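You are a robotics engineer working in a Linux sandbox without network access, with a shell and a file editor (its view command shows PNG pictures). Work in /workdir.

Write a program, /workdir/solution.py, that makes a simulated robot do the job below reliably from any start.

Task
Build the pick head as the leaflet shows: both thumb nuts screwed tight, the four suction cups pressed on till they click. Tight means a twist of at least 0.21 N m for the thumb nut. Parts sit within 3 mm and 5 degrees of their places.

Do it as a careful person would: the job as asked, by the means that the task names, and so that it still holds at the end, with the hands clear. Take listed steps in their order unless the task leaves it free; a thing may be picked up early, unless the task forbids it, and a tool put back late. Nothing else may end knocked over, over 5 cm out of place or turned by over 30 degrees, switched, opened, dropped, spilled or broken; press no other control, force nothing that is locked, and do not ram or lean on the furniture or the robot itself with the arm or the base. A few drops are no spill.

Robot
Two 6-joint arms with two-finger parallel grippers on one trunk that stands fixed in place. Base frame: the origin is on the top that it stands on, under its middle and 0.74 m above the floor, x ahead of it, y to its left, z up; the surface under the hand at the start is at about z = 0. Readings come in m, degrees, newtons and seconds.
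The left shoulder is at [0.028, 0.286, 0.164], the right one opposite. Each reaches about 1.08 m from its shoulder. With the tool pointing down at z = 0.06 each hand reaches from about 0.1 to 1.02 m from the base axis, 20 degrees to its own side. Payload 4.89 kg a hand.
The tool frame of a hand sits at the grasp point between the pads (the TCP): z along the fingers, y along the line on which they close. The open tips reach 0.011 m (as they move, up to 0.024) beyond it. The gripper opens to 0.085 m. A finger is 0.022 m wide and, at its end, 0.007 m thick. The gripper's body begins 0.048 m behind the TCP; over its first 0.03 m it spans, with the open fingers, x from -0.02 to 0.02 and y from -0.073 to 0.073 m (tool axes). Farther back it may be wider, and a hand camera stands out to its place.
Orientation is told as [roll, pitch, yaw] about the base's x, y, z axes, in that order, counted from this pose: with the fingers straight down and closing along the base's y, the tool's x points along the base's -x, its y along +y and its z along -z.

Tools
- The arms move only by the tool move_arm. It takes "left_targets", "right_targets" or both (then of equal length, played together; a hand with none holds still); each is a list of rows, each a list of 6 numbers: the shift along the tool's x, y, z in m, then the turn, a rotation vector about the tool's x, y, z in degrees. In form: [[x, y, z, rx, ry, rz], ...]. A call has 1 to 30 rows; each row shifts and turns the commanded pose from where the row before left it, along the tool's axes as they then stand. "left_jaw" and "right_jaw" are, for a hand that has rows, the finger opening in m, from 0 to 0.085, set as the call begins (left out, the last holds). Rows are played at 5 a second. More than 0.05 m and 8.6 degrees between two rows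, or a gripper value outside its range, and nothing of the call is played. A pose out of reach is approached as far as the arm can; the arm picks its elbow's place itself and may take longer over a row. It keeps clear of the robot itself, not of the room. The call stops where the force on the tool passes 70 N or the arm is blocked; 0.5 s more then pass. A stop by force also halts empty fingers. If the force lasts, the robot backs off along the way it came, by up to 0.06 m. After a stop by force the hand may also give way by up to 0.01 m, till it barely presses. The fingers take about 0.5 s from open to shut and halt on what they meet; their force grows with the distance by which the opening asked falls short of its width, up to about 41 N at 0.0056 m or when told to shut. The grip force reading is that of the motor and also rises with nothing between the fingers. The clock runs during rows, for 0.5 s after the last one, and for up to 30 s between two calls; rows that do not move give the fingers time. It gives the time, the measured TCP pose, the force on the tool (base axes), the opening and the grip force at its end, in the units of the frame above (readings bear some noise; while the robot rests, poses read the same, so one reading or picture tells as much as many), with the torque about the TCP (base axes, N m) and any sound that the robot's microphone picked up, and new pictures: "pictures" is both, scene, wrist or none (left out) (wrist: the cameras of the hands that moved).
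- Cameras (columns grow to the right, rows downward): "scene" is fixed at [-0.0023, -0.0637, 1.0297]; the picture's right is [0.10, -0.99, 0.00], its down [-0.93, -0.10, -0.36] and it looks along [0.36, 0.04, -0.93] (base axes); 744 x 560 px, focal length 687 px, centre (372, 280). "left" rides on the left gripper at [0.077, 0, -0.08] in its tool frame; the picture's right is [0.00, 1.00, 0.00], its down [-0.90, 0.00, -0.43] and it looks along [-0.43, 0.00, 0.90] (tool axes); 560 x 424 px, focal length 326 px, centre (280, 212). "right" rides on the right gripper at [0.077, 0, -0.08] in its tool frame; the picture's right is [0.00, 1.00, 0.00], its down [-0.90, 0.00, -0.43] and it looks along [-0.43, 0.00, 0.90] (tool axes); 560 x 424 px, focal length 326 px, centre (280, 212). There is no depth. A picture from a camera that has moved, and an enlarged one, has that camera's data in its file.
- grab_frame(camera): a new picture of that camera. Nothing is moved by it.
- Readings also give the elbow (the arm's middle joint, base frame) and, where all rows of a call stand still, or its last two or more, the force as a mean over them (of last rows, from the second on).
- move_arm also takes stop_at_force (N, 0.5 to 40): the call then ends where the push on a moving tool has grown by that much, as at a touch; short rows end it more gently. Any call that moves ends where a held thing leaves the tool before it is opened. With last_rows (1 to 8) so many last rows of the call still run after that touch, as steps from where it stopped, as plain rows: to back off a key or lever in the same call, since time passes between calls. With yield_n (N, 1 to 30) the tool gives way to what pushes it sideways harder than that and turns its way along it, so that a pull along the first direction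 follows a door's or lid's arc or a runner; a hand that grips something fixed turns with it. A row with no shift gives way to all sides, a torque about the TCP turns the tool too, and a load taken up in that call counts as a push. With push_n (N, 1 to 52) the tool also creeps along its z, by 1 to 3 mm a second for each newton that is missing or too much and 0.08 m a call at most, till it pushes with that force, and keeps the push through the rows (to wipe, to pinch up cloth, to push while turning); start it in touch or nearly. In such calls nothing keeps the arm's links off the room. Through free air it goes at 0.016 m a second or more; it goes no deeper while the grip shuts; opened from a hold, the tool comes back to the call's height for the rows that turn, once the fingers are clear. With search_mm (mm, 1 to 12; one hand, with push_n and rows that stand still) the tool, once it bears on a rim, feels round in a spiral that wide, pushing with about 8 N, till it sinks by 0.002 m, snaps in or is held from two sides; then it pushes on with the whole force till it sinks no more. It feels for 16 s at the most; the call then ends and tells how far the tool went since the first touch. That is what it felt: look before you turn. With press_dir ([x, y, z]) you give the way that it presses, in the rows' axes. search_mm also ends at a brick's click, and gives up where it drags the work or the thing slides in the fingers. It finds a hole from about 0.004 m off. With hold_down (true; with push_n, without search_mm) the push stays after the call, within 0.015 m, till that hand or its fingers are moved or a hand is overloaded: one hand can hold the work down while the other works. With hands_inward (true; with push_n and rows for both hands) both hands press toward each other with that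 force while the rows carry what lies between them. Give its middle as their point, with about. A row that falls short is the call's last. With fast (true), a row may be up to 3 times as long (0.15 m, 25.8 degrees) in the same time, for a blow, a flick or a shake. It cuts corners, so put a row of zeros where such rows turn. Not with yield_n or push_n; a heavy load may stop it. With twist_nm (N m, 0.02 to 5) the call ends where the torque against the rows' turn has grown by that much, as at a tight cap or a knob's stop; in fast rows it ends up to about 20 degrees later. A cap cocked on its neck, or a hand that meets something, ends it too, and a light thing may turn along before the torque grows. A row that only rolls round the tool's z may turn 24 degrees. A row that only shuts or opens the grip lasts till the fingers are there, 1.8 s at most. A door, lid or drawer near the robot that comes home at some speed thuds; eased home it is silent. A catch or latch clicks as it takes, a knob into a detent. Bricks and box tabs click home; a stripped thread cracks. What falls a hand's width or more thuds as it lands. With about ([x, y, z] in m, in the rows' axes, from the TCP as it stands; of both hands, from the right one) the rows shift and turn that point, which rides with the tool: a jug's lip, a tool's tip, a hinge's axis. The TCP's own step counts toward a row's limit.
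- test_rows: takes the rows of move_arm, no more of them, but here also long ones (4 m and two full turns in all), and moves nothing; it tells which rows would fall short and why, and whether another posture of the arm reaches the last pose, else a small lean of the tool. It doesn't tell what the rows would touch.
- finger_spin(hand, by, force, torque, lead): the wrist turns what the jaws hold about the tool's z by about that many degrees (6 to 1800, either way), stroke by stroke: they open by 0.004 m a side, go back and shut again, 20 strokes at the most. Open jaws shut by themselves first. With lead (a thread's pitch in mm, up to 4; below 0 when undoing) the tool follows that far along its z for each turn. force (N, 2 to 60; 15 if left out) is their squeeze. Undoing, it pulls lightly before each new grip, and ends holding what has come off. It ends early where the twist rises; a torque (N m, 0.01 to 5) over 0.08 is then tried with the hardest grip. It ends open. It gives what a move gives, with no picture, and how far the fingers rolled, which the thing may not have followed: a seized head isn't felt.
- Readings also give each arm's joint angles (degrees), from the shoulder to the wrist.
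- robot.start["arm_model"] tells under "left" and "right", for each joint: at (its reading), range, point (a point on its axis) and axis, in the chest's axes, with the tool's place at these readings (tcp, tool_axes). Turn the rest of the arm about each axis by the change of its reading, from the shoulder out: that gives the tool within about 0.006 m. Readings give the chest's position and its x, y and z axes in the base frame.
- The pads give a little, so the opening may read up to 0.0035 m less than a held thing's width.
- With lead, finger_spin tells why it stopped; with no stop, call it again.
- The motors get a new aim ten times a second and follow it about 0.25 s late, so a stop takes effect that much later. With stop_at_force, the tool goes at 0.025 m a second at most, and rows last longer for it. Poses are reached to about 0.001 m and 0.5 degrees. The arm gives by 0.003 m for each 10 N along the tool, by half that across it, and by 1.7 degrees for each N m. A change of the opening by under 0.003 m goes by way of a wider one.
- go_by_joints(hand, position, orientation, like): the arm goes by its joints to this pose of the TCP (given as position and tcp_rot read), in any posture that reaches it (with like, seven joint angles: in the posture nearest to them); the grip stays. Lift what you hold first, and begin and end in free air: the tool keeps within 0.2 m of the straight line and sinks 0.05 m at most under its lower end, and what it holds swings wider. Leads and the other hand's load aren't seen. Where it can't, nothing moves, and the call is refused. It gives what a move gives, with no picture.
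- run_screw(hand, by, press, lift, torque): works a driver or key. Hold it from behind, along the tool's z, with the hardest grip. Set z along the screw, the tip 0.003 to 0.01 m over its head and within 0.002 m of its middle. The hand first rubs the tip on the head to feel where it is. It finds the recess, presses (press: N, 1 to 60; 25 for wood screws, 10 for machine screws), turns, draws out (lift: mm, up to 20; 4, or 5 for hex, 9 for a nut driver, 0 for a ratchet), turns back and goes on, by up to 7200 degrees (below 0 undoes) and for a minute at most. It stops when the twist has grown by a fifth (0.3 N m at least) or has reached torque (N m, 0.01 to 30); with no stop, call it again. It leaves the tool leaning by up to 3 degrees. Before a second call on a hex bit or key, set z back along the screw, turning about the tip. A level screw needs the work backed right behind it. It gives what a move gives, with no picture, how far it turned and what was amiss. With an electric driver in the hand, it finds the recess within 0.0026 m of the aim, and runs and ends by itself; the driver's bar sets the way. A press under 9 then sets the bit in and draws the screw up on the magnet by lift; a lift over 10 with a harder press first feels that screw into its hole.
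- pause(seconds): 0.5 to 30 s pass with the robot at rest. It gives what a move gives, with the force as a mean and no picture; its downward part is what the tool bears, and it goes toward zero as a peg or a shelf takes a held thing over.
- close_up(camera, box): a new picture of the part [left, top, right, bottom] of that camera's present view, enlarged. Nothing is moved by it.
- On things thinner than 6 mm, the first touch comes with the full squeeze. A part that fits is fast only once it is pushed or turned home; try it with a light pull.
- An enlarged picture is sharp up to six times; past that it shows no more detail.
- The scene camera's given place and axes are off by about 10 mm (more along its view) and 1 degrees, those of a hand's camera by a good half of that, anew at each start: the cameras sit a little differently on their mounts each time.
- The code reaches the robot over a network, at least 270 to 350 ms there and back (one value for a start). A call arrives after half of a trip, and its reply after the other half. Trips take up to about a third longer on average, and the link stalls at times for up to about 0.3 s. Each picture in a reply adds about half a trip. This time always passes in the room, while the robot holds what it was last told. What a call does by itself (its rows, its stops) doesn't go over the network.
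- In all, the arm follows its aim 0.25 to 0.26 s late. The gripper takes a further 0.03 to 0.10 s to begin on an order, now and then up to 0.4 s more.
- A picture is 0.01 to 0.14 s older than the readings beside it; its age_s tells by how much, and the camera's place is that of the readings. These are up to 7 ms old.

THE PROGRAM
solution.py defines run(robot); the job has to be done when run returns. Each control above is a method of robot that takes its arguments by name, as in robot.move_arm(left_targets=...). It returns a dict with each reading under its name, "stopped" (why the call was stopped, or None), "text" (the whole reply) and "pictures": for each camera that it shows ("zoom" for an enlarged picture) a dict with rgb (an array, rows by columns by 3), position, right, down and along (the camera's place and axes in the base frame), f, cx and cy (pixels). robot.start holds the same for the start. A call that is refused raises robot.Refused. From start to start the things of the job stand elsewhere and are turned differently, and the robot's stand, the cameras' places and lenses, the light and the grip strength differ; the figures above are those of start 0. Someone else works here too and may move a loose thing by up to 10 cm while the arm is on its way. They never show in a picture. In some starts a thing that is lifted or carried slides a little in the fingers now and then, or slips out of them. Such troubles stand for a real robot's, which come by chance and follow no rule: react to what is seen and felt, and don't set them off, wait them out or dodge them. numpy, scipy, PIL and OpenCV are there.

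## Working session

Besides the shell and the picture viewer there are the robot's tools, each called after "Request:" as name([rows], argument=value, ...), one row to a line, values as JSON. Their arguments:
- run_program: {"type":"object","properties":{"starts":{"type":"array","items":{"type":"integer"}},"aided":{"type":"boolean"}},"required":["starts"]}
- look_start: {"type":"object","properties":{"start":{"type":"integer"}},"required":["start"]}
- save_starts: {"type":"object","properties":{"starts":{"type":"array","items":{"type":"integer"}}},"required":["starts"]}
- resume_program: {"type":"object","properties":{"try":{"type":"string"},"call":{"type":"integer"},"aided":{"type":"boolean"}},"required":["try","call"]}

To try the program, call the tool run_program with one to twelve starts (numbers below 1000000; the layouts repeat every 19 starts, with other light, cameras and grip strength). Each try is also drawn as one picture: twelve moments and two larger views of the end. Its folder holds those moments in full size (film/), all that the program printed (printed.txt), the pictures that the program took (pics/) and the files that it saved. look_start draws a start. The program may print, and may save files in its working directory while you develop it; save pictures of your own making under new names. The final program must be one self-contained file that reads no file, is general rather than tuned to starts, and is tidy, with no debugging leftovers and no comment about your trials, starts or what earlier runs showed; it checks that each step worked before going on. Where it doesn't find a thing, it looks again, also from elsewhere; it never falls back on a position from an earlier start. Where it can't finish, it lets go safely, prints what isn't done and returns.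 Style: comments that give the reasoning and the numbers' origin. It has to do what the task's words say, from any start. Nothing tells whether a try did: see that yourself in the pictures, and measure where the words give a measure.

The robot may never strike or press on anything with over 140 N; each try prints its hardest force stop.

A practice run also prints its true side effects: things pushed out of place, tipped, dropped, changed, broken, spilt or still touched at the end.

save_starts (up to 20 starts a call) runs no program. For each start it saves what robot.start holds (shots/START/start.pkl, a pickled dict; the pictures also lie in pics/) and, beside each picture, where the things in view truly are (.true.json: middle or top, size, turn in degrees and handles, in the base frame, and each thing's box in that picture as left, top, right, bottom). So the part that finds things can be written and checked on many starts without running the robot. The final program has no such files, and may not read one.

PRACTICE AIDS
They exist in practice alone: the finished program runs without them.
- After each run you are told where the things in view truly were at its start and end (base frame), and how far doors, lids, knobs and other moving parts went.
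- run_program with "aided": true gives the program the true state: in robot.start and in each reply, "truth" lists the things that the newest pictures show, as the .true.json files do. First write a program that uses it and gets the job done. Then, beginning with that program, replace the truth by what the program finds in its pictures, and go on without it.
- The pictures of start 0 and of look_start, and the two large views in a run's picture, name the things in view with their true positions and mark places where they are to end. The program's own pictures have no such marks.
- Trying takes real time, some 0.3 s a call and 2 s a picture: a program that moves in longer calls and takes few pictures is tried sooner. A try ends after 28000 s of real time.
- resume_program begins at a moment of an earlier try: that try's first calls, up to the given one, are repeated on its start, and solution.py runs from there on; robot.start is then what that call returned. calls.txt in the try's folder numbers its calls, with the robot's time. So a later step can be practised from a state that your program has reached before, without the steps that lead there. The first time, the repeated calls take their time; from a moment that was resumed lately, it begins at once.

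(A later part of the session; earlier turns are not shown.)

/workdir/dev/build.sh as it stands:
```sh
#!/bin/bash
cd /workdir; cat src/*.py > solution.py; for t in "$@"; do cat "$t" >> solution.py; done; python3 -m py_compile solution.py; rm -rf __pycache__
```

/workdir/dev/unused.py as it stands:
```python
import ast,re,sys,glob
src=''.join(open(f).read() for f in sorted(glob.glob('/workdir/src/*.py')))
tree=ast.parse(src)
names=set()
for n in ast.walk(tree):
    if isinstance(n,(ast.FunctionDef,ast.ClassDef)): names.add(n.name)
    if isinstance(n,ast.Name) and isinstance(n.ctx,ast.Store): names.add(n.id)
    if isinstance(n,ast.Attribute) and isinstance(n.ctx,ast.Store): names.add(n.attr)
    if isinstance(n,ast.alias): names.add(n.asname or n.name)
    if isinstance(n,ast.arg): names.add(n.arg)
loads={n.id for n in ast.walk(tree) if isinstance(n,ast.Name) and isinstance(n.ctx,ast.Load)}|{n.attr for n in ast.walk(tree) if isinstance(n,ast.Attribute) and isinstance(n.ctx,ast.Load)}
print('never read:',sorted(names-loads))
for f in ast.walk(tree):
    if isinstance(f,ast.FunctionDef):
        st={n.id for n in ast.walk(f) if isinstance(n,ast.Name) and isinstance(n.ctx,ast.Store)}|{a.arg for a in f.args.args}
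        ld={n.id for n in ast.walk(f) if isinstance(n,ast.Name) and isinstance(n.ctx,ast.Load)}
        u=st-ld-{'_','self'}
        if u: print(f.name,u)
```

```bash
cd /workdir; cat /tmp/mc_new.txt | tail -20; pgrep -af python; ls src dev | head -80
```

```text
3.6 bush 180.0 [313. 424.]  rw14f138 gap17 >78@[201  19]f88 rw22f20 gap20 in4 2s 
3.7 bush 77.5 [224. 348.]  rw22f48 gap29 in9 3s 
4.1 bush 77.5 [ 96. 323.]  rw27f221 gap5 BALK rw27f262 gap5 BALK rw27f302 gap5 BALK rw27f342 gap5 BALK rw27f381 gap5 BALK rw27f422 gap5 BALK rw27f462 gap5 BALK 12s <<<<<<
17.6 bush 180.0 [482. 277.] hit lw14f76 gap26 >78@[361 101]f9 lw22f16 in9 1s 
18.7 stem 97.7 [84. 48.]  rw58f35 gap29 >98@[439 140]f0 rw12f31 in9 3s 
0.9886363636363636 88
dev:
balk.pkl
balk.py
balk2.py
balk3.py
bench0.pkl
bench1.pkl
bench10.pkl
bench11.pkl
bench3.pkl
bench4.pkl
build.sh
cal0.npy
cases.pkl
e30.py
ed.py
ev.py
fix0.pkl
fix1.pkl
fix10.pkl
fix11.pkl
fix16.pkl
fix17.pkl
fix18.pkl
fix2.pkl
fix3.pkl
fix4.pkl
fix7.pkl
geo.py
idall.py
lab.pkl
lg.sh
lib0.py
lib1.py
lib2.py
loads.pkl
loose0.pkl
loose1.pkl
loose10.pkl
loose11.pkl
loose16.pkl
loose17.pkl
loose18.pkl
loose2.pkl
loose3.pkl
loose4.pkl
loose7.pkl
map.py
mc.py
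mc2.py
mc2d.py
mc2old.py
mk_loads.py
mont.py
mount0.pkl
off.py
res0.pkl
rings.py
solution_v29.py
src_v25
src_v26
src_v27
src_v28
src_v29
st1.py
st2.py
t1.py
t10.py
t11.py
t12.py
t13.py
t14.py
t14b.py
t15.py
t16.py
t17.py
t18.py
t19.py
t2.py
t20.py
```

```bash
cd /workdir; cp -r src dev/src_v30; dev/build.sh; cp solution.py dev/solution_v30.py; wc solution.py; (cd dev; python unused.py); awk 'length>120' src/*.py | head; python -m py_compile solution.py && echo ok; grep -n "open(\|tail\|truth\|pickle" solution.py | head -20; tail -30 solution.py
```

```text
  2220  14828 116332 solution.py
never read: ['_', '_eye', 'run']
edges {'_eye'}
ok
        return "torque asked for" in str(reply["stopped"])

    def finish(self):
        """Lets go of what is still held, where it can't fall, and takes the hands away."""
        hand = self.hand
        if hand.load:
            with contextlib.suppress(GiveUp, Setback):
                self.set_down()
        if hand.load:
            with contextlib.suppress(Setback):
                hand.feel(shifted(hand.aim, -hand.held.corners()[..., 2].min() * UP))
        if hand.load or hand.aim[2, 3] < hand.perch - 0.005:
            hand.let_go()
        for hand in self.hands:
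            hand.park()

    def undone(self):
        """What remains to be done, in words."""
        counts = [(f"{step.shape.name} to fit", len(self.bench.free_seats(step))) for step in STEPS]
        return [f"{count} x {what}" for what, count in (*counts, ("nut to tighten", len(self.slack_nuts()))) if count]


def run(robot):
    job = Job(robot)
    for stage in (job.build, job.finish):
        try:
            stage()
        except Exception as why:  # whatever has stopped the work, the hands still have to be cleared
            print(f"stopped: {why!r}")
    print("not done: " + ", ".join(job.undone()) if job.undone() else "the pick head is built")
```

Request:
run_program(starts=[8011,8145,8279,8413,8547,8681,8815,8949,9083,9217,9351,9485])

```text
start 8011: the program ran to its end; ended at 1052 s after 396 calls; force stops 0; side effects: none; picture: runs/041_start8011/film.png
truly, at the start (base frame, m): guide bush middle [0.366, 0.177, 0.014], turned 103.0 degrees; nozzle stem middle [0.514, 0.199, 0.029], turned -14.0 degrees; guide bush middle [0.372, 0.242, 0.014], turned -171.0 degrees; nozzle stem middle [0.237, 0.332, 0.029], turned 121.0 degrees; guide bush middle [0.37, 0.289, 0.014], turned -64.0 degrees; nozzle stem middle [0.183, -0.026, 0.029], turned 149.0 degrees; guide bush middle [0.193, -0.149, 0.014], turned -89.0 degrees; nozzle stem middle [0.146, 0.244, 0.029], turned 43.0 degrees; keeper plate middle [0.423, 0.012, 0.018], turned -96.0 degrees; suction cup middle [0.356, 0.063, 0.009], turned -96.0 degrees; suction cup middle [0.134, -0.024, 0.009], turned 1.0 degrees; suction cup middle [0.38, -0.433, 0.009], turned -90.0 degrees; suction cup middle [0.205, -0.356, 0.009], turned -55.0 degrees; thumb nut middle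 [0.151, -0.334, 0.007], turned 180.0 degrees; thumb nut middle [0.435, -0.346, 0.007], turned 61.0 degrees; leaflet middle [0.595, -0.137, 0.133], turned -83.0 degrees
truly, at the end (base frame, m): nozzle stem middle [0.278, 0.01, 0.049], turned -75.0 degrees; nozzle stem middle [0.278, -0.027, 0.049], turned 137.0 degrees; nozzle stem middle [0.279, -0.062, 0.049], turned 148.0 degrees; nozzle stem middle [0.279, -0.099, 0.049], turned 27.0 degrees; keeper plate middle [0.279, -0.044, 0.053], turned -89.0 degrees; suction cup middle [0.278, 0.01, 0.081], turned -119.0 degrees; suction cup middle [0.278, -0.027, 0.081], turned -43.0 degrees; suction cup middle [0.279, -0.099, 0.081], turned -27.0 degrees; suction cup middle [0.279, -0.062, 0.081], turned -64.0 degrees; thumb nut middle [0.277, 0.055, 0.064], turned -108.0 degrees; thumb nut middle [0.279, -0.145, 0.064], turned -15.0 degrees
setback: the fingers didn't get the guide bush
the pick head is built

start 8145: the program ran to its end; ended at 874 s after 341 calls; force stops 0; side effects: none; picture: runs/041_start8145/film.png
truly, at the start (base frame, m): guide bush middle [0.187, 0.189, 0.014], turned 105.0 degrees; nozzle stem middle [0.426, 0.177, 0.029], turned -45.0 degrees; guide bush middle [0.446, 0.128, 0.014], turned 53.0 degrees; nozzle stem middle [0.483, 0.22, 0.029], turned -3.0 degrees; guide bush middle [0.17, -0.028, 0.014], turned -124.0 degrees; nozzle stem middle [0.376, 0.186, 0.029], turned 37.0 degrees; guide bush middle [0.371, 0.325, 0.014], turned -57.0 degrees; keeper plate middle [0.42, -0.018, 0.018], turned -89.0 degrees; suction cup middle [0.442, -0.179, 0.009], turned -116.0 degrees; suction cup middle [0.165, 0.011, 0.009], turned -88.0 degrees; suction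 cup middle [0.355, 0.022, 0.009], turned 33.0 degrees; suction cup middle [0.163, -0.111, 0.009], turned -6.0 degrees; thumb nut middle [0.32, -0.38, 0.007], turned -176.0 degrees; thumb nut middle [0.171, -0.286, 0.007], turned 170.0 degrees; leaflet middle [0.611, -0.072, 0.133], turned -88.0 degrees; plate rest middle [0.42, -0.018, 0.007], turned -89.0 degrees
truly, at the end (base frame, m): guide bush middle [0.278, 0.058, 0.032], turned 110.0 degrees; guide bush middle [0.277, 0.022, 0.032], turned 95.0 degrees; nozzle stem middle [0.277, -0.014, 0.049], turned -35.0 degrees; guide bush middle [0.277, -0.05, 0.032], turned -125.0 degrees; nozzle stem middle [0.277, 0.058, 0.049], turned 67.0 degrees; nozzle stem middle [0.278, -0.05, 0.049], turned 76.0 degrees; keeper plate middle [0.277, 0.004, 0.053], turned -90.0 degrees; suction cup middle [0.278, -0.05, 0.081], turned -138.0 degrees; suction cup middle [0.277, 0.058, 0.081], turned -108.0 degrees; suction cup middle [0.277, 0.022, 0.081], turned 56.0 degrees; suction cup middle [0.277, -0.014, 0.081], turned 16.0 degrees; thumb nut middle [0.278, 0.104, 0.064], turned -31.0 degrees; thumb nut middle [0.278, -0.096, 0.064], turned 164.0 degrees
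setback: the fingers didn't get the guide bush
the pick head is built

start 8279: the program ran to its end; ended at 925 s after 349 calls; force stops 0; side effects: none; picture: runs/041_start8279/film.png
truly, at the start (base frame, m): guide bush middle [0.285, 0.361, 0.014], turned -14.0 degrees; nozzle stem middle [0.42, 0.306, 0.029], turned -2.0 degrees; guide bush middle [0.38, 0.319, 0.014], turned -4.0 degrees; nozzle stem middle [0.131, -0.021, 0.029], turned 65.0 degrees; guide bush middle [0.359, -0.061, 0.014], turned 8.0 degrees; nozzle stem middle [0.376, 0.147, 0.029], turned 91.0 degrees; guide bush middle [0.404, 0.224, 0.014], turned -117.0 degrees; nozzle stem middle [0.181, 0.273, 0.029], turned -32.0 degrees; keeper plate middle [0.41, -0.063, 0.018], turned -95.0 degrees; suction cup middle [0.198, -0.343, 0.009], turned -178.0 degrees; suction cup middle [0.172, 0.016, 0.009], turned 22.0 degrees; suction cup middle [0.443, -0.218, 0.009], turned -30.0 degrees; suction cup middle [0.201, -0.07, 0.009], turned 135.0 degrees; thumb nut middle [0.114, 0.066, 0.007], turned 171.0 degrees; thumb nut middle [0.431, -0.297, 0.007], turned -34.0 degrees; leaflet middle [0.582, 0.056, 0.133], turned -96.0 degrees
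truly, at the end (base frame, m): nozzle stem middle [0.278, -0.012, 0.049], turned -44.0 degrees; guide bush middle [0.278, 0.023, 0.032], turned 58.0 degrees; nozzle stem middle [0.279, -0.049, 0.049], turned 51.0 degrees; nozzle stem middle [0.279, 0.06, 0.049], turned 103.0 degrees; guide bush middle [0.278, 0.06, 0.032], turned -93.0 degrees; nozzle stem middle [0.279, 0.023, 0.049], turned -93.0 degrees; keeper plate middle [0.278, 0.006, 0.053], turned -90.0 degrees; suction cup middle [0.279, 0.06, 0.081], turned 174.0 degrees; suction cup middle [0.278, -0.012, 0.081], turned 14.0 degrees; suction cup middle [0.279, 0.023, 0.081], turned 36.0 degrees; suction cup middle [0.279, -0.049, 0.081], turned 156.0 degrees; thumb nut middle [0.278, 0.106, 0.064], turned 131.0 degrees; thumb nut middle [0.279, -0.094, 0.064], turned 30.0 degrees
setback: the fingers didn't get the thumb nut
the pick head is built

start 8413: the program ran to its end; ended at 930 s after 361 calls; force stops 0; side effects: none; picture: runs/041_start8413/film.png
truly, at the start (base frame, m): guide bush middle [0.385, 0.149, 0.014], turned -99.0 degrees; nozzle stem middle [0.073, 0.162, 0.029], turned -10.0 degrees; guide bush middle [0.127, 0.206, 0.014], turned -145.0 degrees; nozzle stem middle [0.341, 0.148, 0.029], turned 65.0 degrees; guide bush middle [0.301, -0.031, 0.014], turned 10.0 degrees; guide bush middle [0.346, 0.279, 0.014], turned -159.0 degrees; nozzle stem middle [0.147, 0.012, 0.029], turned -80.0 degrees; keeper plate middle [0.35, 0.005, 0.018], turned -90.0 degrees; suction cup middle [0.315, -0.273, 0.009], turned -54.0 degrees; suction cup middle [0.349, -0.229, 0.009], turned -147.0 degrees; suction cup middle [0.411, -0.016, 0.009], turned 122.0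 degrees; suction cup middle [0.179, -0.265, 0.019], turned -76.0 degrees; thumb nut middle [0.408, -0.119, 0.007], turned -73.0 degrees; thumb nut middle [0.2, -0.141, 0.017], turned -99.0 degrees; leaflet middle [0.554, -0.045, 0.133], turned -92.0 degrees
truly, at the end (base frame, m): nozzle stem middle [0.229, -0.05, 0.049], turned 11.0 degrees; nozzle stem middle [0.228, 0.023, 0.049], turned 35.0 degrees; nozzle stem middle [0.228, -0.014, 0.049], turned 151.0 degrees; nozzle stem middle [0.229, 0.058, 0.049], turned -75.0 degrees; keeper plate middle [0.229, 0.005, 0.053], turned -90.0 degrees; suction cup middle [0.228, 0.023, 0.081], turned -33.0 degrees; suction cup middle [0.229, -0.05, 0.081], turned -119.0 degrees; suction cup middle [0.228, -0.013, 0.081], turned 110.0 degrees; suction cup middle [0.229, 0.058, 0.081], turned -115.0 degrees; thumb nut middle [0.229, 0.105, 0.064], turned -27.0 degrees; thumb nut middle [0.228, -0.095, 0.064], turned -116.0 degrees
setback: the fingers didn't get the thumb nut
the pick head is built

start 8547: the program ran to its end; ended at 1025 s after 369 calls; force stops 0; side effects: none; picture: runs/041_start8547/film.png
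truly, at the start (base frame, m): guide bush middle [0.389, 0.206, 0.014], turned 25.0 degrees; nozzle stem middle [0.15, 0.078, 0.029], turned 179.0 degrees; guide bush middle [0.401, 0.081, 0.014], turned -118.0 degrees; guide bush middle [0.327, 0.23, 0.014], turned 25.0 degrees; nozzle stem middle [0.302, 0.401, 0.029], turned -178.0 degrees; guide bush middle [0.125, 0.216, 0.014], turned -164.0 degrees; keeper plate middle [0.344, -0.033, 0.018], turned -86.0 degrees; suction cup middle [0.095, -0.096, 0.009], turned 101.0 degrees; suction cup middle [0.202, -0.157, 0.009], turned 158.0 degrees; suction cup middle [0.138, -0.202, 0.009], turned 115.0 degrees; suction cup middle [0.106, -0.026, 0.009], turned -123.0 degrees; thumb nut middle [0.028, -0.224, 0.007], turned -78.0 degrees; thumb nut middle [0.188, -0.284, 0.013], turned 127.0 degrees; leaflet middle [0.562, 0.041, 0.133], turned -95.0 degrees; plate rest middle [0.344, -0.033, 0.007], turned -86.0 degrees; yellow plug-in card middle [0.34, 0.562, 0.028], turned 0.0 degrees
truly, at the end (base frame, m): nozzle stem middle [0.228, 0.06, 0.049], turned 171.0 degrees; nozzle stem middle [0.229, 0.024, 0.049], turned -110.0 degrees; keeper plate middle [0.229, 0.006, 0.053], turned -89.0 degrees; suction cup middle [0.228, 0.06, 0.081], turned 74.0 degrees; suction cup middle [0.229, -0.048, 0.081], turned -164.0 degrees; suction cup middle [0.229, -0.012, 0.081], turned 91.0 degrees; suction cup middle [0.229, 0.024, 0.081], turned 18.0 degrees; thumb nut middle [0.228, 0.106, 0.064], turned -118.0 degrees; thumb nut middle [0.23, -0.094, 0.064], turned 95.0 degrees
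the pick head is built

start 8681: the program ran to its end; ended at 1119 s after 450 calls; force stops 0; side effects: none; picture: runs/041_start8681/film.png
truly, at the start (base frame, m): guide bush middle [0.33, 0.401, 0.014], turned 90.0 degrees; nozzle stem middle [0.123, 0.228, 0.029], turned -117.0 degrees; guide bush middle [0.43, 0.284, 0.014], turned 57.0 degrees; nozzle stem middle [0.145, 0.183, 0.029], turned -57.0 degrees; guide bush middle [0.226, 0.258, 0.014], turned -109.0 degrees; nozzle stem middle [0.383, 0.247, 0.029], turned -137.0 degrees; guide bush middle [0.419, 0.196, 0.014], turned 121.0 degrees; nozzle stem middle [0.246, 0.393, 0.029], turned -54.0 degrees; keeper plate middle [0.418, 0.042, 0.018], turned -100.0 degrees; suction cup middle [0.109, -0.006, 0.009], turned -78.0 degrees; suction cup middle [0.453, -0.124, 0.009], turned 80.0 degrees; thumb nut middle [0.416, -0.34, 0.007], turned -174.0 degrees; leaflet middle [0.6, 0.077, 0.133], turned -87.0 degrees; plate rest middle [0.418, 0.042, 0.007], turned -100.0 degrees; red plug-in card middle [0.39, 0.478, 0.028], turned 0.0 degrees; yellow plug-in card middle [0.39, 0.562, 0.028], turned 0.0 degrees
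truly, at the end (base frame, m): guide bush middle [0.279, 0.023, 0.032], turned 53.0 degrees; nozzle stem middle [0.279, 0.023, 0.049], turned -146.0 degrees; nozzle stem middle [0.279, -0.014, 0.049], turned -83.0 degrees; nozzle stem middle [0.279, -0.05, 0.049], turned -154.0 degrees; nozzle stem middle [0.279, 0.059, 0.049], turned 149.0 degrees; keeper plate middle [0.279, 0.004, 0.053], turned -90.0 degrees; suction cup middle [0.279, 0.059, 0.081], turned -9.0 degrees; suction cup middle [0.279, -0.014, 0.081], turned 85.0 degrees; suction cup middle [0.279, -0.05, 0.081], turned -170.0 degrees; suction cup middle [0.279, 0.023, 0.081], turned 96.0 degrees; thumb nut middle [0.278, -0.095, 0.064], turned -178.0 degrees; thumb nut middle [0.279, 0.105, 0.064], turned -49.0 degrees
setback: the fingers didn't get the guide bush
setback: the right arm fell short
setback: the thumb nut has left the fingers
setback: a thumb nut isn't where it was
the pick head is built

start 8815: the program ran to its end; ended at 1396 s after 547 calls; force stops 0; side effects: none; picture: runs/041_start8815/film.png
truly, at the start (base frame, m): guide bush middle [0.22, 0.115, 0.014], turned -166.0 degrees; nozzle stem middle [0.341, 0.361, 0.01], turned 34.0 degrees; guide bush middle [0.199, -0.054, 0.014], turned 113.0 degrees; nozzle stem middle [0.13, 0.096, 0.029], turned -105.0 degrees; guide bush middle [0.346, -0.101, 0.014], turned -68.0 degrees; nozzle stem middle [0.38, 0.153, 0.029], turned -78.0 degrees; guide bush middle [0.435, 0.196, 0.014], turned 123.0 degrees; nozzle stem middle [0.15, 0.288, 0.029], turned 53.0 degrees; keeper plate middle [0.434, -0.029, 0.018], turned -104.0 degrees; suction cup middle [0.147, -0.192, 0.009], turned 83.0 degrees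; suction cup middle [0.157, -0.138, 0.009], turned 21.0 degrees; suction cup middle [0.34, -0.443, 0.009], turned -94.0 degrees; thumb nut middle [0.431, -0.222, 0.007], turned -58.0 degrees; thumb nut middle [0.373, -0.247, 0.007], turned -79.0 degrees; leaflet middle [0.616, -0.036, 0.133], turned -86.0 degrees; plate rest middle [0.434, -0.029, 0.007], turned -104.0 degrees
truly, at the end (base frame, m): nozzle stem middle [0.278, -0.1, 0.049], turned 72.0 degrees; nozzle stem middle [0.279, 0.009, 0.049], turned -71.0 degrees; nozzle stem middle [0.278, -0.027, 0.049], turned -121.0 degrees; nozzle stem middle [0.279, -0.063, 0.049], turned 14.0 degrees; keeper plate middle [0.278, -0.045, 0.053], turned -90.0 degrees; suction cup middle [0.279, -0.063, 0.081], turned 69.0 degrees; suction cup middle [0.126, -0.462, 0.009], turned -63.0 degrees; suction cup middle [0.278, -0.1, 0.081], turned 24.0 degrees; suction cup middle [0.278, -0.027, 0.081], turned -63.0 degrees; thumb nut middle [0.279, 0.055, 0.064], turned 13.0 degrees; thumb nut middle [0.278, -0.145, 0.064], turned -35.0 degrees
setback: the fingers met something above the nozzle stem
setback: the right arm fell short
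setback: the fingers didn't get the suction cup
setback: there is no room to grip a suction cup
setback: there is no room to grip a suction cup
setback: there is no room to grip a suction cup
setback: there is no room to grip a suction cup
stopped: GiveUp('there is no room to grip a suction cup')
not done: 1 x suction cup to fit

start 8949: the program ran to its end; ended at 943 s after 351 calls; force stops 0; side effects: none; picture: runs/041_start8949/film.png
truly, at the start (base frame, m): guide bush middle [0.195, 0.002, 0.014], turned 56.0 degrees; nozzle stem middle [0.228, 0.29, 0.029], turned -147.0 degrees; guide bush middle [0.178, 0.147, 0.014], turned -33.0 degrees; nozzle stem middle [0.5, 0.159, 0.029], turned 69.0 degrees; guide bush middle [0.303, 0.293, 0.014], turned 41.0 degrees; guide bush middle [0.45, 0.153, 0.014], turned -39.0 degrees; nozzle stem middle [0.394, 0.142, 0.029], turned -65.0 degrees; keeper plate middle [0.409, -0.023, 0.018], turned -81.0 degrees; suction cup middle [0.425, -0.208, 0.009], turned -87.0 degrees; suction cup middle [0.417, -0.247, 0.009], turned 72.0 degrees; suction cup middle [0.351, -0.049, 0.009], turned -101.0 degrees; suction cup middle [0.377, -0.175, 0.009], turned 146.0 degrees; thumb nut middle [0.201, -0.318, 0.007], turned -75.0 degrees; thumb nut middle [0.425, -0.375, 0.007], turned 33.0 degrees; leaflet middle [0.616, -0.109, 0.133], turned -94.0 degrees; plate rest middle [0.409, -0.023, 0.007], turned -81.0 degrees
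truly, at the end (base frame, m): nozzle stem middle [0.277, -0.149, 0.049], turned 90.0 degrees; nozzle stem middle [0.277, -0.113, 0.049], turned 2.0 degrees; nozzle stem middle [0.277, -0.041, 0.049], turned 75.0 degrees; nozzle stem middle [0.278, -0.077, 0.049], turned -120.0 degrees; keeper plate middle [0.277, -0.095, 0.053], turned -90.0 degrees; suction cup middle [0.278, -0.077, 0.081], turned -96.0 degrees; suction cup middle [0.277, -0.113, 0.081], turned 33.0 degrees; suction cup middle [0.277, -0.041, 0.081], turned -82.0 degrees; suction cup middle [0.277, -0.149, 0.081], turned 175.0 degrees; thumb nut middle [0.277, -0.196, 0.064], turned -98.0 degrees; thumb nut middle [0.278, 0.004, 0.064], turned 122.0 degrees
setback: the fingers didn't get the suction cup
the pick head is built

start 9083: the program ran to its end; ended at 1015 s after 392 calls; force stops 0; side effects: none; picture: runs/041_start9083/film.png
truly, at the start (base frame, m): guide bush middle [0.444, 0.158, 0.014], turned -66.0 degrees; nozzle stem middle [0.153, 0.097, 0.029], turned -98.0 degrees; guide bush middle [0.194, 0.041, 0.014], turned 53.0 degrees; nozzle stem middle [0.207, 0.167, 0.029], turned -49.0 degrees; guide bush middle [0.432, 0.247, 0.014], turned -104.0 degrees; nozzle stem middle [0.195, 0.376, 0.029], turned -82.0 degrees; guide bush middle [0.415, 0.344, 0.014], turned 32.0 degrees; nozzle stem middle [0.373, 0.112, 0.029], turned -22.0 degrees; keeper plate middle [0.426, -0.023, 0.018], turned -86.0 degrees; suction cup middle [0.357, 0.031, 0.009], turned -35.0 degrees; suction cup middle [0.483, -0.232, 0.009], turned -79.0 degrees; suction cup middle [0.343, -0.149, 0.009], turned -14.0 degrees; suction cup middle [0.126, -0.206, 0.019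], turned 134.0 degrees; thumb nut middle [0.191, -0.296, 0.017], turned 14.0 degrees; thumb nut middle [0.524, -0.222, 0.007], turned -97.0 degrees; leaflet middle [0.583, 0.045, 0.133], turned -92.0 degrees
truly, at the end (base frame, m): nozzle stem middle [0.278, -0.05, 0.049], turned -105.0 degrees; nozzle stem middle [0.278, 0.023, 0.049], turned -32.0 degrees; nozzle stem middle [0.278, -0.014, 0.049], turned -94.0 degrees; nozzle stem middle [0.278, 0.059, 0.049], turned -36.0 degrees; keeper plate middle [0.278, 0.004, 0.053], turned -90.0 degrees; suction cup middle [0.278, 0.059, 0.081], turned -46.0 degrees; suction cup middle [0.278, 0.023, 0.081], turned -45.0 degrees; suction cup middle [0.278, -0.05, 0.081], turned 34.0 degrees; suction cup middle [0.278, -0.014, 0.081], turned 156.0 degrees; thumb nut middle [0.279, 0.105, 0.064], turned 54.0 degrees; thumb nut middle [0.278, -0.095, 0.064], turned -136.0 degrees
setback: the nozzle stem doesn't look seated
the pick head is built

start 9217: the program ran to its end; ended at 920 s after 352 calls; force stops 0; side effects: none; picture: runs/041_start9217/film.png
truly, at the start (base frame, m): guide bush middle [0.379, 0.241, 0.014], turned 104.0 degrees; nozzle stem middle [0.086, 0.051, 0.029], turned 146.0 degrees; guide bush middle [0.206, 0.204, 0.014], turned 49.0 degrees; nozzle stem middle [0.141, 0.143, 0.029], turned -75.0 degrees; guide bush middle [0.216, 0.156, 0.014], turned -143.0 degrees; nozzle stem middle [0.193, 0.043, 0.029], turned 38.0 degrees; guide bush middle [0.388, 0.068, 0.014], turned -56.0 degrees; nozzle stem middle [0.452, 0.101, 0.029], turned -95.0 degrees; keeper plate middle [0.378, -0.082, 0.018], turned -100.0 degrees; suction cup middle [0.464, 0.031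, 0.009], turned -176.0 degrees; suction cup middle [0.158, -0.172, 0.009], turned 177.0 degrees; suction cup middle [0.171, -0.26, 0.009], turned 12.0 degrees; suction cup middle [0.446, -0.237, 0.009], turned 19.0 degrees; thumb nut middle [0.512, -0.346, 0.007], turned -78.0 degrees; thumb nut middle [0.137, -0.303, 0.007], turned 1.0 degrees; leaflet middle [0.611, -0.025, 0.133], turned -92.0 degrees
truly, at the end (base frame, m): nozzle stem middle [0.279, -0.149, 0.049], turned 88.0 degrees; nozzle stem middle [0.279, -0.112, 0.049], turned -164.0 degrees; nozzle stem middle [0.279, -0.04, 0.049], turned 47.0 degrees; nozzle stem middle [0.279, -0.076, 0.049], turned -59.0 degrees; keeper plate middle [0.279, -0.094, 0.053], turned -90.0 degrees; suction cup middle [0.279, -0.04, 0.081], turned 149.0 degrees; suction cup middle [0.279, -0.149, 0.081], turned -161.0 degrees; suction cup middle [0.279, -0.112, 0.081], turned 0.0 degrees; suction cup middle [0.279, -0.076, 0.081], turned -6.0 degrees; thumb nut middle [0.279, -0.195, 0.064], turned -125.0 degrees; thumb nut middle [0.279, 0.005, 0.064], turned -92.0 degrees
setback: the fingers didn't get the guide bush
the pick head is built

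start 9351: the program ran to its end; ended at 918 s after 353 calls; force stops 0; side effects: none; picture: runs/041_start9351/film.png
truly, at the start (base frame, m): guide bush middle [0.277, 0.359, 0.014], turned 100.0 degrees; nozzle stem middle [0.407, 0.264, 0.029], turned -112.0 degrees; guide bush middle [0.213, 0.374, 0.014], turned 100.0 degrees; nozzle stem middle [0.284, 0.155, 0.036], turned 117.0 degrees; guide bush middle [0.189, 0.061, 0.014], turned -14.0 degrees; nozzle stem middle [0.177, 0.109, 0.029], turned -48.0 degrees; guide bush middle [0.443, -0.044, 0.014], turned -53.0 degrees; nozzle stem middle [0.347, -0.122, 0.029], turned 68.0 degrees; keeper plate middle [0.389, 0.085, 0.018], turned -87.0 degrees; suction cup middle [0.196, -0.031, 0.009], turned 34.0 degrees; suction cup middle [0.384, -0.061, 0.009], turned 80.0 degrees; suction cup middle [0.171, -0.131, 0.009], turned -164.0 degrees; thumb nut middle [0.391, -0.111, 0.007], turned 90.0 degrees; thumb nut middle [0.156, -0.27, 0.007], turned 97.0 degrees; red plug-in card middle [0.39, 0.478, 0.028], turned 0.0 degrees; leaflet middle [0.59, 0.076, 0.133], turned -96.0 degrees
truly, at the end (base frame, m): guide bush middle [0.278, 0.059, 0.032], turned -36.0 degrees; nozzle stem middle [0.278, -0.013, 0.049], turned 180.0 degrees; guide bush middle [0.278, -0.013, 0.032], turned 48.0 degrees; nozzle stem middle [0.277, 0.022, 0.049], turned 125.0 degrees; guide bush middle [0.278, 0.023, 0.032], turned 2.0 degrees; nozzle stem middle [0.277, 0.058, 0.049], turned -30.0 degrees; nozzle stem middle [0.278, -0.05, 0.049], turned 78.0 degrees; keeper plate middle [0.277, 0.004, 0.053], turned -90.0 degrees; suction cup middle [0.278, -0.05, 0.081], turned 57.0 degrees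; suction cup middle [0.277, 0.058, 0.081], turned 113.0 degrees; suction cup middle [0.278, -0.013, 0.081], turned 102.0 degrees; suction cup middle [0.277, 0.022, 0.081], turned -128.0 degrees; thumb nut middle [0.278, -0.095, 0.064], turned 57.0 degrees; thumb nut middle [0.277, 0.105, 0.064], turned 172.0 degrees
setback: a thumb nut isn't where it was
the pick head is built

start 9485: the program ran to its end; ended at 1087 s after 410 calls; force stops 0; side effects: none; picture: runs/041_start9485/film.png
truly, at the start (base frame, m): guide bush middle [0.17, 0.288, 0.014], turned -99.0 degrees; nozzle stem middle [0.321, 0.206, 0.029], turned -152.0 degrees; guide bush middle [0.148, 0.012, 0.014], turned 131.0 degrees; nozzle stem middle [0.364, 0.297, 0.008], turned 121.0 degrees; guide bush middle [0.351, 0.247, 0.014], turned 104.0 degrees; nozzle stem middle [0.343, 0.402, 0.029], turned -180.0 degrees; nozzle stem middle [0.139, 0.101, 0.029], turned -26.0 degrees; keeper plate middle [0.369, 0.042, 0.018], turned -79.0 degrees; suction cup middle [0.11, -0.163, 0.009], turned -123.0 degrees; suction cup middle [0.145, -0.118, 0.009], turned 62.0 degrees; suction cup middle [0.314, -0.108, 0.009], turned 128.0 degrees; suction cup middle [0.371, -0.15, 0.009], turned -63.0 degrees; thumb nut middle [0.065, -0.278, 0.007], turned 41.0 degrees; thumb nut middle [0.117, -0.233, 0.007], turned -95.0 degrees; leaflet middle [0.554, 0.027, 0.133], turned -89.0 degrees; leaflet middle [0.524, 0.775, 0.133], turned -90.0 degrees
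truly, at the end (base frame, m): nozzle stem middle [0.228, 0.024, 0.049], turned -178.0 degrees; nozzle stem middle [0.228, 0.06, 0.049], turned -16.0 degrees; keeper plate middle [0.228, 0.006, 0.053], turned -90.0 degrees; suction cup middle [0.228, 0.06, 0.081], turned -81.0 degrees; suction cup middle [0.227, -0.012, 0.081], turned 55.0 degrees; suction cup middle [0.227, -0.048, 0.081], turned 135.0 degrees; suction cup middle [0.228, 0.024, 0.081], turned -59.0 degrees; thumb nut middle [0.228, 0.106, 0.064], turned -5.0 degrees; thumb nut middle [0.227, -0.094, 0.064], turned -81.0 degrees
setback: the nozzle stem has left the fingers
the pick head is built
```

```bash
cd /workdir; ls runs/041_start8815 runs/041_start8815/film; ls runs/041_start8815/pics | wc -l; tail -130 runs/041_start8815/calls.txt | cut -c1-170
```

```text
runs/041_start8815:
calls.txt
film
film.png
pics
printed.txt
solution.py

runs/041_start8815/film:
00_0s.png
01_44s.png
02_85s.png
03_150s.png
04_216s.png
05_271s.png
06_372s.png
07_464s.png
08_719s.png
09_1077s.png
10_1204s.png
11_1396s.png
410
418 1120.0 s grab_frame
419 1125.1 s move_arm
420 1125.4 s grab_frame
421 1132.4 s move_arm
422 1132.7 s grab_frame
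423 1138.0 s move_arm
424 1142.7 s move_arm
425 1143.0 s grab_frame
426 1147.7 s move_arm
427 1154.6 s move_arm
428 1159.1 s move_arm
429 1159.4 s grab_frame
430 1166.7 s move_arm
431 1170.7 s move_arm
432 1176.8 s move_arm
433 1177.2 s grab_frame
434 1184.6 s move_arm
435 1186.4 s move_arm
436 1186.8 s grab_frame
437 1194.0 s move_arm
438 1196.6 s move_arm
439 1196.9 s grab_frame
440 1204.1 s move_arm
441 1206.4 s move_arm
442 1206.7 s grab_frame
443 1213.9 s move_arm
444 1217.3 s move_arm
445 1217.7 s grab_frame
446 1222.7 s move_arm
447 1223.0 s grab_frame
448 1226.3 s move_arm
449 1226.7 s grab_frame
450 1230.2 s move_arm
451 1230.5 s grab_frame
452 1234.4 s move_arm
453 1234.7 s grab_frame
454 1238.1 s move_arm
455 1238.4 s grab_frame
456 1245.7 s move_arm
457 1248.2 s move_arm
458 1248.5 s grab_frame
459 1255.9 s move_arm
460 1257.5 s move_arm
461 1257.8 s grab_frame
462 1261.3 s move_arm
463 1261.7 s grab_frame
464 1266.8 s move_arm
465 1267.1 s grab_frame
466 1270.4 s move_arm
467 1270.7 s grab_frame
468 1277.8 s move_arm
469 1279.5 s move_arm
470 1279.8 s grab_frame
471 1283.1 s move_arm
472 1283.5 s grab_frame
473 1287.0 s move_arm
474 1287.3 s grab_frame
475 1291.2 s move_arm
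476 1291.5 s grab_frame
477 1297.4 s move_arm
478 1297.8 s grab_frame
479 1304.9 s move_arm
480 1308.8 s move_arm
481 1309.1 s grab_frame
482 1310.8 s move_arm
483 1311.2 s grab_frame
484 1314.5 s move_arm
485 1314.8 s grab_frame
486 1315.3 s close_up
487 1320.8 s move_arm
488 1321.1 s grab_frame
489 1321.6 s close_up
490 1327.7 s move_arm
491 1333.1 s move_arm
492 1333.5 s grab_frame
493 1334.0 s close_up
494 1335.9 s move_arm
495 1336.2 s grab_frame
496 1336.7 s close_up
497 1338.1 s move_arm
498 1339.2 s move_arm
499 1340.7 s move_arm
500 1341.0 s grab_frame
501 1342.8 s move_arm
502 1343.1 s grab_frame
503 1345.1 s move_arm
504 1345.5 s grab_frame
505 1347.8 s move_arm
506 1348.2 s grab_frame
507 1348.7 s close_up
508 1350.5 s move_arm
509 1350.8 s grab_frame
510 1351.4 s close_up
511 1352.8 s move_arm
512 1353.8 s move_arm
513 1355.4 s move_arm
514 1355.8 s grab_frame
515 1357.5 s move_arm
516 1357.9 s grab_frame
517 1359.9 s move_arm
518 1360.3 s grab_frame
519 1362.7 s move_arm
520 1363.0 s grab_frame
521 1363.5 s close_up
522 1365.4 s move_arm
523 1365.7 s grab_frame
524 1366.2 s close_up
525 1367.7 s move_arm
526 1368.8 s move_arm
527 1370.3 s move_arm
528 1370.6 s grab_frame
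529 1372.4 s move_arm
530 1372.7 s grab_frame
531 1374.7 s move_arm
532 1375.1 s grab_frame
533 1377.3 s move_arm
534 1377.7 s grab_frame
535 1378.2 s close_up
536 1380.0 s move_arm
537 1380.4 s grab_frame
538 1380.9 s close_up
539 1382.3 s move_arm
540 1383.4 s move_arm
541 1384.9 s move_arm
542 1385.2 s grab_frame
543 1387.0 s move_arm
544 1387.3 s grab_frame
545 1389.3 s move_arm
546 1389.7 s grab_frame
547 1396.2 s move_arm
```

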